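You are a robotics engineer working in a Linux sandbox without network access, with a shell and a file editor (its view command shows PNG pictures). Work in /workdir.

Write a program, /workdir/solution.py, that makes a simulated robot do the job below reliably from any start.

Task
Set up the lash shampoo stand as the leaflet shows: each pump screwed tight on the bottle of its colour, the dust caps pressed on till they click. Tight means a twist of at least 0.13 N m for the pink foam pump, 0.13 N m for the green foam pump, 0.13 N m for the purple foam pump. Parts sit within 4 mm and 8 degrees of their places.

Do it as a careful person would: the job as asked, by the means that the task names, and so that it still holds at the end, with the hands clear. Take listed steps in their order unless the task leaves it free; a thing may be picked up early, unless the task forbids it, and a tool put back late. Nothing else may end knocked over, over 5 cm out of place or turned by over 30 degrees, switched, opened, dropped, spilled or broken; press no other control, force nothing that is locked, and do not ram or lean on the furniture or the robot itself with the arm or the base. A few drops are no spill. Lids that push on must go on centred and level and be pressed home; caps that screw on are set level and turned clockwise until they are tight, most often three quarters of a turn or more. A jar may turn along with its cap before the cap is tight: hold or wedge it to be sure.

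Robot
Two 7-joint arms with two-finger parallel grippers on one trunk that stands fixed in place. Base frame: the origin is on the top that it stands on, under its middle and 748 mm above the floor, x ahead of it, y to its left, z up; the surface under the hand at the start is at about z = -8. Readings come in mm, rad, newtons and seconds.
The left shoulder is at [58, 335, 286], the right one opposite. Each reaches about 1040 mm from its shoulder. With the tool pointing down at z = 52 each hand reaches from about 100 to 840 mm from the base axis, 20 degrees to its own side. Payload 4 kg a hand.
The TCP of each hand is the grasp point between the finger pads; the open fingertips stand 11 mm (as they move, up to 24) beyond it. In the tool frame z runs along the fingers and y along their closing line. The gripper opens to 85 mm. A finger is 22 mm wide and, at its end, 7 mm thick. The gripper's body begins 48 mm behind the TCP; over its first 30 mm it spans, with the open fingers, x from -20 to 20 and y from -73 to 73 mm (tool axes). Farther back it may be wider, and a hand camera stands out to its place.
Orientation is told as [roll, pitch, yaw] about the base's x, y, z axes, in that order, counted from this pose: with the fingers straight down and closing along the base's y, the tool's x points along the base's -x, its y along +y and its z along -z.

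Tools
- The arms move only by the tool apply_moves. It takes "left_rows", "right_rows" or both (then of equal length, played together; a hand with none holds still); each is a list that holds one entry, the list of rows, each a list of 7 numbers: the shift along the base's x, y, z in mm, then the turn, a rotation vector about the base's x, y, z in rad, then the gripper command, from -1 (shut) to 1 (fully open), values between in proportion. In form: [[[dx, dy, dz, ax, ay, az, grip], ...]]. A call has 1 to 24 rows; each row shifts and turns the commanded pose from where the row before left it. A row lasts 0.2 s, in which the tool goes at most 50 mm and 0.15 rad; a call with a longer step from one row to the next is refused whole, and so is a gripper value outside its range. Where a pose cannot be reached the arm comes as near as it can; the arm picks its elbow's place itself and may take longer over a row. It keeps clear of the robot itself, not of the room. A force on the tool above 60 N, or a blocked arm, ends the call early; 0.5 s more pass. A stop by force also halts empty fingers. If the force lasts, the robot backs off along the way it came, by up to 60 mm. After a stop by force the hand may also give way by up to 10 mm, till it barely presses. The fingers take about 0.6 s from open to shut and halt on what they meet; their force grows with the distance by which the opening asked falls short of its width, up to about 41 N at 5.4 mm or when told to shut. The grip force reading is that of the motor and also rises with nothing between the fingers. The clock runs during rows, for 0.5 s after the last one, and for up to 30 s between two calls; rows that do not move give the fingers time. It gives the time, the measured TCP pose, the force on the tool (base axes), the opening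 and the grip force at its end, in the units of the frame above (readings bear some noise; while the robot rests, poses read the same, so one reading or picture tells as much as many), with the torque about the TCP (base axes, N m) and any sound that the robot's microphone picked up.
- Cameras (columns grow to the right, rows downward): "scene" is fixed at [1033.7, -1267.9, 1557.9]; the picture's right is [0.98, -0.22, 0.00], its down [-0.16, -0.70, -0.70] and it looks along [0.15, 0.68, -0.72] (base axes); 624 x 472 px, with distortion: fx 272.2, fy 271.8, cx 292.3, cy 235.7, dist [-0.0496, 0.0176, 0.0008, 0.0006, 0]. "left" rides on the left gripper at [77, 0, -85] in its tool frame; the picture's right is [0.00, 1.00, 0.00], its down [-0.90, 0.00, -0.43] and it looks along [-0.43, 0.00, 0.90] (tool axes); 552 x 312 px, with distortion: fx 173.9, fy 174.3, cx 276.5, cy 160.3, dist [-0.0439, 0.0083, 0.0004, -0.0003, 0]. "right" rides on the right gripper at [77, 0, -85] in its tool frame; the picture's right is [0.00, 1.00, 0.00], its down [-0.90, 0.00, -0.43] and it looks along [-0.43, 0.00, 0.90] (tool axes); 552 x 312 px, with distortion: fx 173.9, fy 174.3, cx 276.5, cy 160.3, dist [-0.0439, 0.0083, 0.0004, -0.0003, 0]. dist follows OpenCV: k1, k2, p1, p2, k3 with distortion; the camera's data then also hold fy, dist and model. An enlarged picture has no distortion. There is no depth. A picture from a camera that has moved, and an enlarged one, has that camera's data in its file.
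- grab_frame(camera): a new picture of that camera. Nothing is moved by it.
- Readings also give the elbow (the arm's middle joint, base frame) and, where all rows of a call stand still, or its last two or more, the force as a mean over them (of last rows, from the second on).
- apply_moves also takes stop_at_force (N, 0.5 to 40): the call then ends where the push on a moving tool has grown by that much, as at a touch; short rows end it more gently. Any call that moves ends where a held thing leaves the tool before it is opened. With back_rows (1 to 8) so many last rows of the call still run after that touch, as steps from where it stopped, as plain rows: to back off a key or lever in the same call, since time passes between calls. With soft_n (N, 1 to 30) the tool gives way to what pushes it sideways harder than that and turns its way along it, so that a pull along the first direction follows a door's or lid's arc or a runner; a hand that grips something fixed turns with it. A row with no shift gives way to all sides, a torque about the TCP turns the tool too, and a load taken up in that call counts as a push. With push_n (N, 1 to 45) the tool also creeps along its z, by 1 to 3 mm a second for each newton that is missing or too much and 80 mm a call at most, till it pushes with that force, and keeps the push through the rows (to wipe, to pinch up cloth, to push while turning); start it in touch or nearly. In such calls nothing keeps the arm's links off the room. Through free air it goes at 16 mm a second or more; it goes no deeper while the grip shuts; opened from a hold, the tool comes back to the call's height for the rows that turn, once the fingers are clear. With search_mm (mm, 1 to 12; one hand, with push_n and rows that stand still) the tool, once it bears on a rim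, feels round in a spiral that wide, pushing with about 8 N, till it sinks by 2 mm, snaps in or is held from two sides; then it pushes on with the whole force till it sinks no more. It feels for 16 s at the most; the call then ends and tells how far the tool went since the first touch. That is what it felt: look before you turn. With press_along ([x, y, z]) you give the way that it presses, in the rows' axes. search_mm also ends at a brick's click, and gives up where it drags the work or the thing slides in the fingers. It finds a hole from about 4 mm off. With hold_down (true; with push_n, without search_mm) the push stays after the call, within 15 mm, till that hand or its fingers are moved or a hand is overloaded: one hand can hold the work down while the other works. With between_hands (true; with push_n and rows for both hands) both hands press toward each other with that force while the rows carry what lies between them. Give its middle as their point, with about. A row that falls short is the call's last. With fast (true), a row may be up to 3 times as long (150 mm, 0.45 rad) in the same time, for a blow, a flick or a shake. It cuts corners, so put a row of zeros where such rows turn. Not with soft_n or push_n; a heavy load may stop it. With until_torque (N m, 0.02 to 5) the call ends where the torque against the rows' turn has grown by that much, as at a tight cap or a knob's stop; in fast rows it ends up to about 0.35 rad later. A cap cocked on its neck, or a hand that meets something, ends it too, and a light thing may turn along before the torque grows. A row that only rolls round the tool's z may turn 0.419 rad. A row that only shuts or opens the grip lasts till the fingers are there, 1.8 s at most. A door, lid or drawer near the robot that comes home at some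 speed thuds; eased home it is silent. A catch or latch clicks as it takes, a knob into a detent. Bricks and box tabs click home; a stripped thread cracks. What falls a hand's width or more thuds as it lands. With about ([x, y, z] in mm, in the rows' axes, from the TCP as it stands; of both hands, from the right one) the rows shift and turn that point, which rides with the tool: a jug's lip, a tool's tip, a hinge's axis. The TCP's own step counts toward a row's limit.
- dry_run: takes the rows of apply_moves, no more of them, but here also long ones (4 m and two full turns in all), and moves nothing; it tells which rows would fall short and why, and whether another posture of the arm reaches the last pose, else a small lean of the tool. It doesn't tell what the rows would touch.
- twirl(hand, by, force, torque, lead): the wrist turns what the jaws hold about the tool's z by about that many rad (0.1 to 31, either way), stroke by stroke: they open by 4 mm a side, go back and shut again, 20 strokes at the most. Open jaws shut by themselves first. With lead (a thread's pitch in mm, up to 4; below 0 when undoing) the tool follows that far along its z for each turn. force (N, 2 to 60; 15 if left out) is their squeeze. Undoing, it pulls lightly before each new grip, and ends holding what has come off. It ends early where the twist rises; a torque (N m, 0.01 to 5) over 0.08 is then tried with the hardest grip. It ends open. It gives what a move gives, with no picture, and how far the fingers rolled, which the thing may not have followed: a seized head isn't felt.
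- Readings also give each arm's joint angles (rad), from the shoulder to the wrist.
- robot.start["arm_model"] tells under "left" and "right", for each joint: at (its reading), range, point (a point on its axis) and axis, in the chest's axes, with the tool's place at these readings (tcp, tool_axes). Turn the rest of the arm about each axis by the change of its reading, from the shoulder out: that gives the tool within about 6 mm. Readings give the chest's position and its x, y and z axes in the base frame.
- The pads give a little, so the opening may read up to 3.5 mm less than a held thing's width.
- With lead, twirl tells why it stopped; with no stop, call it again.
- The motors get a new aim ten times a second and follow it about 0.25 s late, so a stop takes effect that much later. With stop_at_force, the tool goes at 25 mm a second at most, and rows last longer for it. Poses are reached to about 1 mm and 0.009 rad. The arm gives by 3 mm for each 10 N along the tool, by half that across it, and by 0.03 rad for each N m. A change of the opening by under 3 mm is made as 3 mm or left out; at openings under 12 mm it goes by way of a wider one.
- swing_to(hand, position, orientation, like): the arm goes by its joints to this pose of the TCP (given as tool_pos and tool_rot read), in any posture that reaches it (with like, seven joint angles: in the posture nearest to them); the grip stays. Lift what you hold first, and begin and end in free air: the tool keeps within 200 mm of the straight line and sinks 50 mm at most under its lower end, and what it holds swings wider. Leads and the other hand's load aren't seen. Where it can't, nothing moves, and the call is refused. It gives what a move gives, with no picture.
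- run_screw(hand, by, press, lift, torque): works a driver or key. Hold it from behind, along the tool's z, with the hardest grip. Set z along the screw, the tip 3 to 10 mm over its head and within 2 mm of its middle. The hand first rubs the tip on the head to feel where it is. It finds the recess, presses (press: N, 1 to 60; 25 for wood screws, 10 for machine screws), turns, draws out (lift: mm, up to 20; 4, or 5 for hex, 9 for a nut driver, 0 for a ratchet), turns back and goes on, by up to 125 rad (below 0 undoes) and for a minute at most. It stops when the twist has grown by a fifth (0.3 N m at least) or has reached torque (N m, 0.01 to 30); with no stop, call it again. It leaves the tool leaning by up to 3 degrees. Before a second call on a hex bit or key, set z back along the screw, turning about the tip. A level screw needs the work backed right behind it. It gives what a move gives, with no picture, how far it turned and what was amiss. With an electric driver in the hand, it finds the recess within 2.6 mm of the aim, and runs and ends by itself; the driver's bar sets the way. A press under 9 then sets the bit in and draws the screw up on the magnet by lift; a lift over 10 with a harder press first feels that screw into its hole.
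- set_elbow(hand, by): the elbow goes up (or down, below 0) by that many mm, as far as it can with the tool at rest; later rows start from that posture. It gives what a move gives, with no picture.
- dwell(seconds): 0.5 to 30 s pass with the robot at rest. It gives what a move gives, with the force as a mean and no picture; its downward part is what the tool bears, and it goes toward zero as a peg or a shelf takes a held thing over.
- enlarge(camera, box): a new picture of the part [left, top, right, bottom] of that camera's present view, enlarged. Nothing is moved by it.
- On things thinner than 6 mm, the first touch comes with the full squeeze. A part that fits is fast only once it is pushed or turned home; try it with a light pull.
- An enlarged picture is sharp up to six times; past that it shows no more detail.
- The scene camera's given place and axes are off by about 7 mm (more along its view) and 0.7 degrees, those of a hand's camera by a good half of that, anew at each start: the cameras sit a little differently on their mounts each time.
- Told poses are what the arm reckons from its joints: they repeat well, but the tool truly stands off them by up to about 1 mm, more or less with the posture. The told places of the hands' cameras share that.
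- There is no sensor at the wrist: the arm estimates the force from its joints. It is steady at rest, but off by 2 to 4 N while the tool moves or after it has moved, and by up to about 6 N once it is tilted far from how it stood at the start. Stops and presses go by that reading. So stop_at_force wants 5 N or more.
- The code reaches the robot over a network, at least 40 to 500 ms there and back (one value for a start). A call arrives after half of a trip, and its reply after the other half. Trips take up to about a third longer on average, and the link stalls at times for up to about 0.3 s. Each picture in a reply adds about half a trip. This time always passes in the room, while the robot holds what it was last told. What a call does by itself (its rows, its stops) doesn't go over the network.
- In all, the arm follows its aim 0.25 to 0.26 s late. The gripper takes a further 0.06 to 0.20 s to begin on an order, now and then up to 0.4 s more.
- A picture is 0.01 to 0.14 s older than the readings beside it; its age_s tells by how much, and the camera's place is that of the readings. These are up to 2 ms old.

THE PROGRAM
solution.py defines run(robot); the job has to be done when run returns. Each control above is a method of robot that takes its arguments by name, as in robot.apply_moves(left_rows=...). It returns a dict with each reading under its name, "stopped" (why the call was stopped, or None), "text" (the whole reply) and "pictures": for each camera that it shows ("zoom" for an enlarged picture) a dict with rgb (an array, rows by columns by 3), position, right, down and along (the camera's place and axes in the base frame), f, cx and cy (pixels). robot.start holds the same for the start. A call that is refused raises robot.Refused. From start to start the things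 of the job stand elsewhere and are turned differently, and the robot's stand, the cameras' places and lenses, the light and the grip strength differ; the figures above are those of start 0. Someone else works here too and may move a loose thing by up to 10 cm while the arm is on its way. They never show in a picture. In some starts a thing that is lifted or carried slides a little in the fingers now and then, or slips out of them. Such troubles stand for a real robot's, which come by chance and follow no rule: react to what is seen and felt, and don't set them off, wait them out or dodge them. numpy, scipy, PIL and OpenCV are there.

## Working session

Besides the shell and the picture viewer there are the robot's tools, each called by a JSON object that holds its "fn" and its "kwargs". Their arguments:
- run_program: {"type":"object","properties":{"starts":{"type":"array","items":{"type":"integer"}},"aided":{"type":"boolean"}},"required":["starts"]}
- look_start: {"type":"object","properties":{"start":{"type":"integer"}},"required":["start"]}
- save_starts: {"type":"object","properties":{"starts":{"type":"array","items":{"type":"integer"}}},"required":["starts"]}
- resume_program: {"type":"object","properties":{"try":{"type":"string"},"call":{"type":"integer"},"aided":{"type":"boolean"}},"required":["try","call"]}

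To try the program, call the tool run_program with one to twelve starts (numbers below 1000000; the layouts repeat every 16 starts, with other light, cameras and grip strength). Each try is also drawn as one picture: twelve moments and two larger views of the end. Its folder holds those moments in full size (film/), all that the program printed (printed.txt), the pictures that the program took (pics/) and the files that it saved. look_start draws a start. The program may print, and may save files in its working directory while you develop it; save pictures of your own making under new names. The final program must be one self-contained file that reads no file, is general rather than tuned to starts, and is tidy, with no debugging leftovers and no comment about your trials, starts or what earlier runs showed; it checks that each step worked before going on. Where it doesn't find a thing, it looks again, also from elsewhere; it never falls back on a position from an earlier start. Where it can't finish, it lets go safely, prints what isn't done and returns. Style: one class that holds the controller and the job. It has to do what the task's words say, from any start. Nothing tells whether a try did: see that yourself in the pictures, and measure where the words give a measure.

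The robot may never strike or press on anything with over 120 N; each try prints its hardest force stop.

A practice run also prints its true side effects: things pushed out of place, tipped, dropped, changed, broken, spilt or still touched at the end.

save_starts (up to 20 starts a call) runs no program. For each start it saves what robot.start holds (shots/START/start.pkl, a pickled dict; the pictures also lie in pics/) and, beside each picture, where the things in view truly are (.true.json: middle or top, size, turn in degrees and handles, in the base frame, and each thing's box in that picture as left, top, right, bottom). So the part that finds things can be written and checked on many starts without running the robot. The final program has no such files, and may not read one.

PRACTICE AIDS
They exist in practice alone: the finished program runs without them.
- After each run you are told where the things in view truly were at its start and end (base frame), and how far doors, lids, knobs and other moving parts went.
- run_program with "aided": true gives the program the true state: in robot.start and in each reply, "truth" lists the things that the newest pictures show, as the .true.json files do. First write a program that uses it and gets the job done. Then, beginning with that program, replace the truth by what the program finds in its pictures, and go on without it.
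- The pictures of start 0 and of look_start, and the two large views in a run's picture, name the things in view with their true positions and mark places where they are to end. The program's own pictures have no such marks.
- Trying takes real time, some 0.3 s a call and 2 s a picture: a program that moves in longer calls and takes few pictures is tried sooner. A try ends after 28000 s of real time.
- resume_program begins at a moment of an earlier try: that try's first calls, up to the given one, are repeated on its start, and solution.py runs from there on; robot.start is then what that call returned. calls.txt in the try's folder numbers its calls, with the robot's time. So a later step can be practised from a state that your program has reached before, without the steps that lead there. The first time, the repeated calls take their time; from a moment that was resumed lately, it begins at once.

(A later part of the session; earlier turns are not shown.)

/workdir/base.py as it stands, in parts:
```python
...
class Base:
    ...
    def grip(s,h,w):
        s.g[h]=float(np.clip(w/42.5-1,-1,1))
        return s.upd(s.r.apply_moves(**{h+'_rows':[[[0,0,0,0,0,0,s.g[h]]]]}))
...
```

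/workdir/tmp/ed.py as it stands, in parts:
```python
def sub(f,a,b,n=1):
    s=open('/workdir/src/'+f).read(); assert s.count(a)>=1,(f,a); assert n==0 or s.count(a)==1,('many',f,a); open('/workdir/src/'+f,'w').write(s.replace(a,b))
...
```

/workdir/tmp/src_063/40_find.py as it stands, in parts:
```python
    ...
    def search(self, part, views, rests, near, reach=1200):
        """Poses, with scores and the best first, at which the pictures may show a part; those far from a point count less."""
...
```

{"fn": "resume_program", "kwargs": {"try": "064_start242", "call": 606, "aided": true}}

```text
start 242: the program ran to its end; ended at 1017 s after 18 calls; force stops 0; side effects: none; picture: runs/065_start242/film.png
truly, at the start (base frame, mm): foamer stand middle [495.0, -71.0, 10.0], turned -39.0 degrees; pink foamer bottle middle [345.0, -245.0, 47.0], turned -162.0 degrees; green foamer bottle middle [206.0, -334.0, 47.0], turned 145.0 degrees; purple foamer bottle middle [428.0, -294.0, 47.0], turned 52.0 degrees; cleansing brush middle [226.0, -291.0, 49.0], turned 45.0 degrees; cleansing brush middle [283.0, -234.0, 49.0], turned 45.0 degrees; pink foam pump middle [716.0, 276.0, 19.0], turned -19.0 degrees; green foam pump middle [605.0, 181.0, 18.0], turned -37.0 degrees; clear dust cap middle [754.0, 49.0, 17.0], turned 45.0 degrees; purple foam pump middle [619.0, 32.0, 18.0], turned 44.0 degrees; clear dust cap middle [833.0, 55.0, 17.0], turned 142.0 degrees; lash shampoo stand leaflet middle [298.0, 104.0, 126.0], turned 45.0 degrees; bottle tray middle [297.0, -305.0, 9.0], turned 45.0 degrees; pump tray middle [712.0, 92.0, 35.0], turned 45.0 degrees
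truly, at the end (base frame, mm): foamer stand middle [497.0, -71.0, 10.0], turned -39.0 degrees; pink foamer bottle middle [452.0, -18.0, 49.0], turned 177.0 degrees; green foamer bottle middle [505.0, -62.0, 49.0], turned 81.0 degrees; purple foamer bottle middle [557.0, -105.0, 49.0], turned 87.0 degrees; cleansing brush middle [226.0, -291.0, 49.0], turned 45.0 degrees; cleansing brush middle [283.0, -234.0, 49.0], turned 45.0 degrees; pink foam pump middle [452.0, -18.0, 71.0], turned 57.0 degrees; clear dust cap middle [702.0, -31.0, 17.0], turned -81.0 degrees; green foam pump middle [505.0, -62.0, 71.0], turned 45.0 degrees; clear dust cap middle [754.0, 49.0, 17.0], turned 45.0 degrees; purple foam pump middle [625.0, 27.0, 18.0], turned -38.0 degrees; clear dust cap middle [833.0, 55.0, 17.0], turned 142.0 degrees; pump tray middle [712.0, 92.0, 35.0], turned 45.0 degrees; lash shampoo stand leaflet middle [298.0, 104.0, 126.0], turned 45.0 degrees; bottle tray middle [297.0, -305.0, 9.0], turned 45.0 degrees
truly, parts that move: blonde brow powder case lid turns from 0 (shut) to 105 (open) degrees: -0 at the start, -0 to -0 on the way, -0 at the end; rose blush compact lid turns from 0 (shut) to 105 (open) degrees: 17.2 at the start, 17.2 to 17.2 on the way, 17.2 at the end; nude eye palette lid turns from 0 (shut) to 105 (open) degrees: 99.3 at the start, 99.3 to 99.3 on the way, 99.3 at the end
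left [612.5, 9.4, 39.0] 5.0 54.7
0 0 5.0 54.9 [([626.0, 27.0, 18.0], 90)]
12 0 5.0 55.1 [([625.0, 26.0, 30.0], 90)]
12 0 5.0 54.7 [([625.0, 27.0, 43.0], 90)]
-12 0 5.0 54.7 [([626.0, 27.0, 30.0], 90)]
-12 0 5.0 54.6 [([625.0, 27.0, 18.0], 89)]
0 16 15.8 0.0 [([625.0, 27.0, 18.0], 90)]
45 16 15.8 0.1 [([625.0, 27.0, 18.0], 90)]
0 0 0.0 46.4 [([625.0, 27.0, 18.0], 90)]
0 0 0.0 47.0 [([625.0, 27.0, 18.0], 90)]
```

```bash
cd /workdir; cp tmp/solution_063.py solution.py
```

```text
(no output)
```

```bash
cd /workdir; python3 - <<'E'
import glob,re,collections,numpy as np
D=collections.defaultdict(list); M=collections.defaultdict(list)
for f in sorted(glob.glob('runs/0[4-6]*/log.txt')):
    L=open(f).read().split('\n')
    for i,l in enumerate(L):
        m=re.search(r'grasp (\w+) st(\d+) .*\]$',l)
        if not m: continue
        kind=next(x for x in L[i::-1] if '== ' in x).split()[-1]
        for k in range(i+1,min(i+9,len(L)-1)):
            if 'grasp ' in L[k] or 'Setback' in L[k]: break
            if ' jaws ' in L[k] and float(L[k].split()[-1])>8:
                (M if 'did not close' in L[k+1] else D)[kind,int(m[2])].append(float(L[k].split()[-2])); break
for k in sorted(set(D)|set(M)): print(k,len(D[k]),np.percentile(D[k],(0,5,50,95,100)).round(1) if D[k] else '','rejected',M[k])
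E
```

```text
('bottle', 40) 1 [39.3 39.3 39.3 39.3 39.3] rejected []
('bottle', 62) 153 [38.4 38.7 39.6 40.1 40.1] rejected []
('bottle', 88) 0  rejected [36.4, 36.4, 36.4, 36.7, 36.7, 36.4, 36.0, 36.0]
('brush', 15) 2 [5.9 6.  7.4 8.7 8.8] rejected []
('brush', 38) 0  rejected [0.0]
('brush', 54) 86 [ 9.5  9.6  9.9 10.1 10.4] rejected [0.0, 0.0, 4.3]
('cap', 21) 145 [33.6 33.9 34.4 34.9 38.4] rejected [40.0]
('pump', 15) 6 [4.8 4.8 4.8 4.8 4.8] rejected [0.0]
('pump', 38) 33 [4.7 4.7 4.8 4.9 5. ] rejected [0.0]
('pump', 77) 200 [35.8 36.  36.6 36.9 40. ] rejected []
('pump', 109) 7 [20.4 20.5 20.8 20.9 20.9] rejected []
```

```bash
cd /workdir && cmp solution.py tmp/solution_063.py && echo same && grep -n "widest" src/*.py | head -30
```

```text
same
src/50_handle.py:16:        widest = max(2 * radius for first, last, radius in SHAPES[part.kind] if first - 13 < grasp.grip.station < last + 13)
src/50_handle.py:17:        if not grasp.grip.width - 3.8 < opening < widest + (3.5 if part.kind == "brush" else 0.75):
```

```bash
cd /workdir && sed -n 1,110p src/50_handle.py && grep -n "SHAPES" -A14 src/00_head.py | head -90
```

```text
    # ------------------------------------------------------------------ handling parts

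    def reach_for(self, grasp, then=()):
        """Brings a hand to where it is a straight way from a grasp; tells whether it could."""
        return self.travel(grasp.grip.hand, shifted(grasp.pose, -60 * grasp.pose[:3, 2]), [grasp.pose, *then], grasp.grip.opening)

    def close_on(self, part, grasp, correction):
        """Goes on to a grasp, shifted by a correction, and shuts the fingers on the part; returns their opening."""
        hand, goal = grasp.grip.hand, shifted(grasp.pose, correction)
        part.tried.append(goal)
        self.move(hand, shifted(goal, -30 * goal[:3, 2]))
        if self.lower(hand, goal, 8.0) and norm(self.pose(hand)[:3, 3] - goal[:3, 3]) > 4:
            raise Trouble(f"the fingers met something on their way to the {self.name(part)}")
        self.settle(hand, goal)
        opening = self.set_jaws(hand, grasp.grip.width - SQUEEZE[part.kind])
        widest = max(2 * radius for first, last, radius in SHAPES[part.kind] if first - 13 < grasp.grip.station < last + 13)
        if not grasp.grip.width - 3.8 < opening < widest + (3.5 if part.kind == "brush" else 0.75):
            raise Trouble(f"the fingers did not close on the {self.name(part)}")
        return opening

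    def take(self, part, grasps):
        """Picks a part up by the first grasp that the arm can get to; returns the hand, or None."""
        for grasp in distinct(grasps, lambda grasp: grasp.pose, 10):
            hand, way_out = grasp.grip.hand, self.way_out(part, grasp)
            if way_out and self.reach_for(grasp, shifted(grasp.pose, way_out)):
                break
        else:
            return None
        opening = self.close_on(part, grasp, self.confirm(part, hand))
        tool = self.pose(hand)
        in_hand = np.linalg.inv(tool) @ self.part_pose(part)
        axis = unit(in_hand[:3, 2] * (1, 0, 1))
        held_point = (in_hand[:3, 3] + grasp.grip.station * in_hand[:3, 2]) * (1, 0, 1)
        self.held[hand] = Record(part=part, width=max(grasp.grip.width, opening), opening=opening, tries=0,
                                 in_hand=make_pose(held_point - grasp.grip.station * axis, axis_frame(axis)))
        part.foot, part.seat, part.clicked, part.presses = None, None, False, 0
        for way in way_out:
            self.move(hand, shifted(tool, way), 20.0)
        self.check_hold(hand)
        return hand

    def nudge(self, part):
        """Pushes a part that can't be gripped where it lies a little way toward free room."""
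        for push in distinct(self.pushes(part), lambda push: push.pose, 8):
            hand, hover, end = push.hand, shifted(push.pose, -60 * push.pose[:3, 2]), shifted(push.pose, push.way)
            if self.travel(hand, hover, [push.pose, end], 1.0):
                part.tried.append(push.pose)
                if not self.lower(hand, push.pose):
                    self.move(hand, end, 10.0, stop_at_force=7)
                    self.note(part, shifted(self.part_pose(part), 0.7 * (self.pose(hand)[:3, 3] - push.pose[:3, 3])))
                    self.move(hand, push.pose, 15.0)
                self.back_off()
                return self.follow_stand()
        raise Trouble(f"found no way to grip the {self.name(part)}")

    def check_hold(self, hand):
        """Looks at how the held part lies in the fingers; returns by how far its ends have slid."""
        held, tool = self.held[hand], self.pose(hand)
        kind, before = held.part.kind, tool @ held.in_hand
        view = self.look(hand, self.middle(kind, before), 0.55 * SHAPES[kind][-1][1] + 12)
        along, hinge = before[:3, 2], tool[:3, 1]
        across, pivot = np.cross(hinge, along), before[:3, 3] + self.held_station(hand) * along
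        give, proof = (0.15, 0.11) if kind == "brush" else (1.0, 0.07)
        sliding = np.array([[*along, 0, 0, 0], [*(give * across), 0, 0, 0],
                            0.02 * np.r_[np.cross(hinge, self.middle(kind, before) - pivot), hinge]])
        play = np.array([[*(0.4 * hinge), 0, 0, 0], [0, 0, 0, *(0.004 * across)]])
        kept, score = self.fit(kind, before, [view], np.vstack([0.4 * sliding, play]), ["load"], (1.0, 0.5))
        shifts = [give * out * tool[:3, 2] for out in (-6, 0, 6, 12)]
        shifts += [slide * along for slide in (-40, -32, -24, -16, -8, 8, 16, 24) if abs(slide) < 1.5 * SAG[kind] + 9]
        guesses = [twisted(kept, np.r_[shift, turn * hinge], pivot - shift) for shift in shifts for turn in (-0.4, -0.2, 0, 0.2, 0.4)]
        slid, slid_score = max((self.fit(kind, guess, [view], np.vstack([3 * sliding, play]), ["load"]) for guess in guesses),
                               key=lambda result: result[1])
        pose = slid if slid_score > max(1.15 * score, score + proof, SEEN) else kept
        held.in_hand = np.linalg.inv(tool) @ pose
        ends = [(0, 0, 0), (0, 0, SHAPES[kind][-1][1])]
        return norm(transform(pose, ends) - transform(before, ends)).max()

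    def held_station(self, hand):
        """The station of the held part that lies between the pads."""
        return transform(np.linalg.inv(self.held[hand].in_hand), [(0, 0, 12)])[0, 2]

    def let_go(self, hand):
        """Opens the fingers where the held part stands, and draws the hand back."""
        held, self.held[hand] = self.held[hand], None
        pose = self.pose(hand)
        self.note(held.part, pose @ held.in_hand)
        held.part.tried, held.part.letdowns = [], []
        self.set_jaws(hand, held.width + 10)
        self.move(hand, shifted(pose, -20 * pose[:3, 2]), 10.0)
        self.move(hand, shifted(pose, -55 * pose[:3, 2]))

    def set_down(self, hand, seat):
        """Sets the held part on a tray so that it can be taken by a better grasp."""
        for pose in distinct(self.rest_options(hand, seat), lambda pose: pose, 12):
            if self.travel(hand, shifted(pose, UP * 50), [pose]):
                self.check_hold(hand)
                self.move(hand, shifted(pose, UP * 15))
                self.lower(hand, shifted(pose, -UP * 8))
                return self.let_go(hand)
        raise Trouble(f"found no place to set the {self.name(self.held[hand].part)} down")

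    def upright_over(self, hand, seat):
        """The pose, nearest to the hand's own, in which the held part stands on a seat."""
        part = self.pose(hand) @ self.held[hand].in_hand
        lean = np.cross(part[:3, 2], UP)
        axes = turn_matrix(unit(lean) * np.arctan2(norm(lean), part[2, 2])) @ part[:3, :3]
        return make_pose(self.seat_pose(seat)[:3, 3], axes) @ np.linalg.inv(self.held[hand].in_hand)

    def carry(self, hand, seat):
        """Brings the held part upright over its seat; tells whether the arm can."""
64:SHAPES = {
65-    "bottle": ((0, 80, 20.0), (80, 95, 15.0)),
66-    "pump": ((0, 52, 2.1), (52, 68, 10.0), (68, 86.5, 18.5), (86.5, 93.5, 14.6), (93.5, 115, 13.0)),
67-    "cap": ((0, 34, 17.5),),
68-    "brush": ((0, 78, 5.0), (78, 98, 7.5)),
69-}
70-# The same more finely, for the cameras: station, radius, and whether that circle shows as a line.
71-PROFILES = {
72-    "bottle": ((0, 18, 0), (2, 19.8, 0), (37, 20.1, 1), (67, 20.1, 1), (75.3, 19.8, 0), (79, 18.3, 0), (81, 14.3, 0),
73-               (95, 14.7, 0), (95, 11.8, 1)),
74-    "pump": ((0, 2.2, 1), (53, 2.3, 0), (53, 4.3, 1), (62.5, 10, 0), (68.5, 10, 0), (68.5, 18.5, 1), (85, 18.7, 0),
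75-             (86, 17.9, 0), (86, 14.8, 1), (92.2, 14.7, 0), (93, 13.6, 0), (93, 7, 0), (104.7, 7, 0),
76-             (104.7, 10.3, 1), (113.8, 10.4, 0)),
77-    "cap": ((0, 17.3, 1), (33.2, 17.1, 1)),
78-    "brush": ((0, 3.2, 0), (1.5, 3.9, 0), (36, 4.2, 0), (58, 4.8, 1), (75.7, 5.2, 1), (88.7, 7.6, 0), (94, 7, 0), (98, 3.2, 0)),
--
253:    for first, last, radius in SHAPES[kind]:
254-        inset = min(radius, (last - first) / 2)
255-        count = int((last - first - 2 * inset) / 10) + 2
256-        spheres += [(0, 0, s, radius) for s in np.unique(np.linspace(first + inset, last - inset, count))]
257-    return np.array(spheres, float)
258-
259-
260-def resting(kind, floor, yaw, rise):
261-    """Poses of a part that touches a floor, with its middle over a point of it and its axis heading and rising so."""
262-    stations, radii, _ = np.transpose(PROFILES[kind])
263-    axes = yaw_matrix(yaw) @ axis_frame(np.array([np.sqrt(1 - rise ** 2), 0, rise]))
264-    height = (radii * np.sqrt(1 - rise ** 2) - stations * rise).max()
265:    return make_pose(floor + UP * height - 0.6 * SHAPES[kind][-1][1] * axes[..., 2] * (1, 1, 0), axes)
266-
267-
268-def placed(pose, spheres):
269-    return np.column_stack([transform(pose, spheres[:, :3]), spheres[:, 3]])
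270-
271-
272-def apart(covers, cover):
273-    """The least gap between each of several sets of spheres and one other set, all given as middles and radii."""
274-    gaps = (cdist(covers[0].reshape(-1, 3), cover[0]) - cover[1]).min(1)
275-    return (gaps.reshape(covers[0].shape[:-1]) - covers[1]).min(-1)
276-
277-
278-def ring(x, y, z, radius):
279-    """Points and tangents (n x 6) of a level circle."""
```

```bash
cd /workdir && grep -n "width" src/00_head.py src/3*.py src/4*.py | head -30; grep -n "GRIPS\|SQUEEZE" -A8 src/00_head.py | sed -n 1,70p
```

```text
src/00_head.py:104:# Where the pads may take each kind: station, width there, reluctance. Only the first serves to fit it.
115:SQUEEZE = {"bottle": 10.0, "pump": 10.0, "cap": 4.5, "brush": 10.0}
116-# Each kind's seat: the height of its foot over the stand's top, and the way down to it from where it first enters.
117-SEAT_HEIGHT = {"bottle": -24.5, "pump": -8.5, "cap": 74.0, "brush": -24.0}
118-SEAT_WAY = {"bottle": 24.5, "pump": 79.0, "cap": 29.0, "brush": 24.0}
119-# In feeling for a seat: the length of a step, and how much farther the search goes one way than the other.
120-FEELING = {"bottle": (1.5, 2.0), "pump": (2.5, 2.0), "cap": (2.2, 1.5), "brush": (2.0, 3.5)}
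121-# The gap that is kept from things on the way, and how far each kind may slide down in the fingers.
122-MARGIN, SAG = 14.0, {"bottle": 24.0, "pump": 0.0, "cap": 0.0, "brush": 10.0}
123-CARRY_HEIGHT, PUSH_LENGTHS = 40.0, (20.0, 40.0)
```

```bash
cd /workdir && sed -n 100,116p src/00_head.py; grep -n "grip.width\|width=" src/*.py | head -20
```

```text
    "brush": ((0.0, 0), (0.3, 1), (-0.3, 1), (0.6, 4), (-0.6, 4)),
}
# The rough hue of each colour; the dots on the stand tell it more exactly.
HUES, FERRULE_HUE = {"pink": 0.3, "green": -2.25, "purple": 1.0}, -1.25
# Where the pads may take each kind: station, width there, reluctance. Only the first serves to fit it.
HOLDS = {
    "bottle": ((62.0, 40.0, 0.0), (40.0, 40.0, 0.5), (94.0, 30.0, 3.0), (15.0, 40.0, 2.0)),
    "pump": ((77.5, 37.0, 0.0), (109.0, 20.5, 3.5), (38.0, 4.5, 3.5), (15.0, 4.5, 4.5)),
    "cap": ((21.0, 35.0, 0.0), (13.0, 35.0, 0.5)),
    "brush": ((54.0, 10.5, 0.0), (38.0, 9.0, 1.0), (15.0, 8.0, 2.0), (86.0, 15.0, 3.0)),
}
# How much wider than a part the jaws come round it: as a rule, and where there is no room for that.
PLAY, LEAST_PLAY = 11.0, 5.0
BRACING_HOLDS = ((45.0, 40.0, 0.0), (55.0, 40.0, 0.0), (64.0, 40.0, 0.0))
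CAP_FLIP = np.array([[1, 0, 0, 0], [0, -1, 0, 0], [0, 0, -1, 33.2], [0, 0, 0, 1]])
SQUEEZE = {"bottle": 10.0, "pump": 10.0, "cap": 4.5, "brush": 10.0}
# Each kind's seat: the height of its foot over the stand's top, and the way down to it from where it first enters.
src/20_grasp.py:30:                yield Record(hand=hand, station=station, width=width, opening=width + play, slant=slant, side=side,
src/20_grasp.py:57:        return self.seat_options(grip.hand, kind, in_hand, grip.width, seat)[1].min() + 1.2 * grip.slant ** 2
src/20_grasp.py:92:        hand, width = grasp.grip.hand, grasp.grip.width
src/50_handle.py:15:        opening = self.set_jaws(hand, grasp.grip.width - SQUEEZE[part.kind])
src/50_handle.py:17:        if not grasp.grip.width - 3.8 < opening < widest + (3.5 if part.kind == "brush" else 0.75):
src/50_handle.py:34:        self.held[hand] = Record(part=part, width=max(grasp.grip.width, opening), opening=opening, tries=0,
src/60_job.py:26:                        gaps = apart(covers, self.cover(self.posture(grip.hand, pose), grip.width)).min(1)
src/dev_log.py:5:np.set_printoptions(precision=1, suppress=True, linewidth=220)
src/x1.py:4:    np.set_printoptions(precision=1,suppress=True,linewidth=200)
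```

```bash
cd /workdir && python3 - <<'E'
exec(open('tmp/ed.py').read())
sub('50_handle.py','''        if not grasp.grip.width - 3.8 < opening < widest + (3.5 if part.kind == "brush" else 0.75):
''','''        leeway = 3.5 if part.kind == "brush" else 1.5 if widest < 6 else 0.75
        if not grasp.grip.width - 3.8 < opening < widest + leeway:
''')
E
./mk.sh final && diff solution.py tmp/solution_063.py; python3 -c "import ast;ast.parse(open('solution.py').read())" && cp solution.py tmp/solution_066.py && rm -rf tmp/src_066 && cp -r src tmp/src_066; grep -n "open(\|print(\|pickle\|imwrite\|truth" solution.py
```

```text
2059 ../solution.py
1654,1655c1654
<         leeway = 3.5 if part.kind == "brush" else 1.5 if widest < 6 else 0.75
<         if not grasp.grip.width - 3.8 < opening < widest + leeway:
---
>         if not grasp.grip.width - 3.8 < opening < widest + (3.5 if part.kind == "brush" else 0.75):
2016:            print(f"Setback: {trouble}.")
2055:        print(f"Not done: {', '.join(undone)}." if undone else "The stand is set up.")
```

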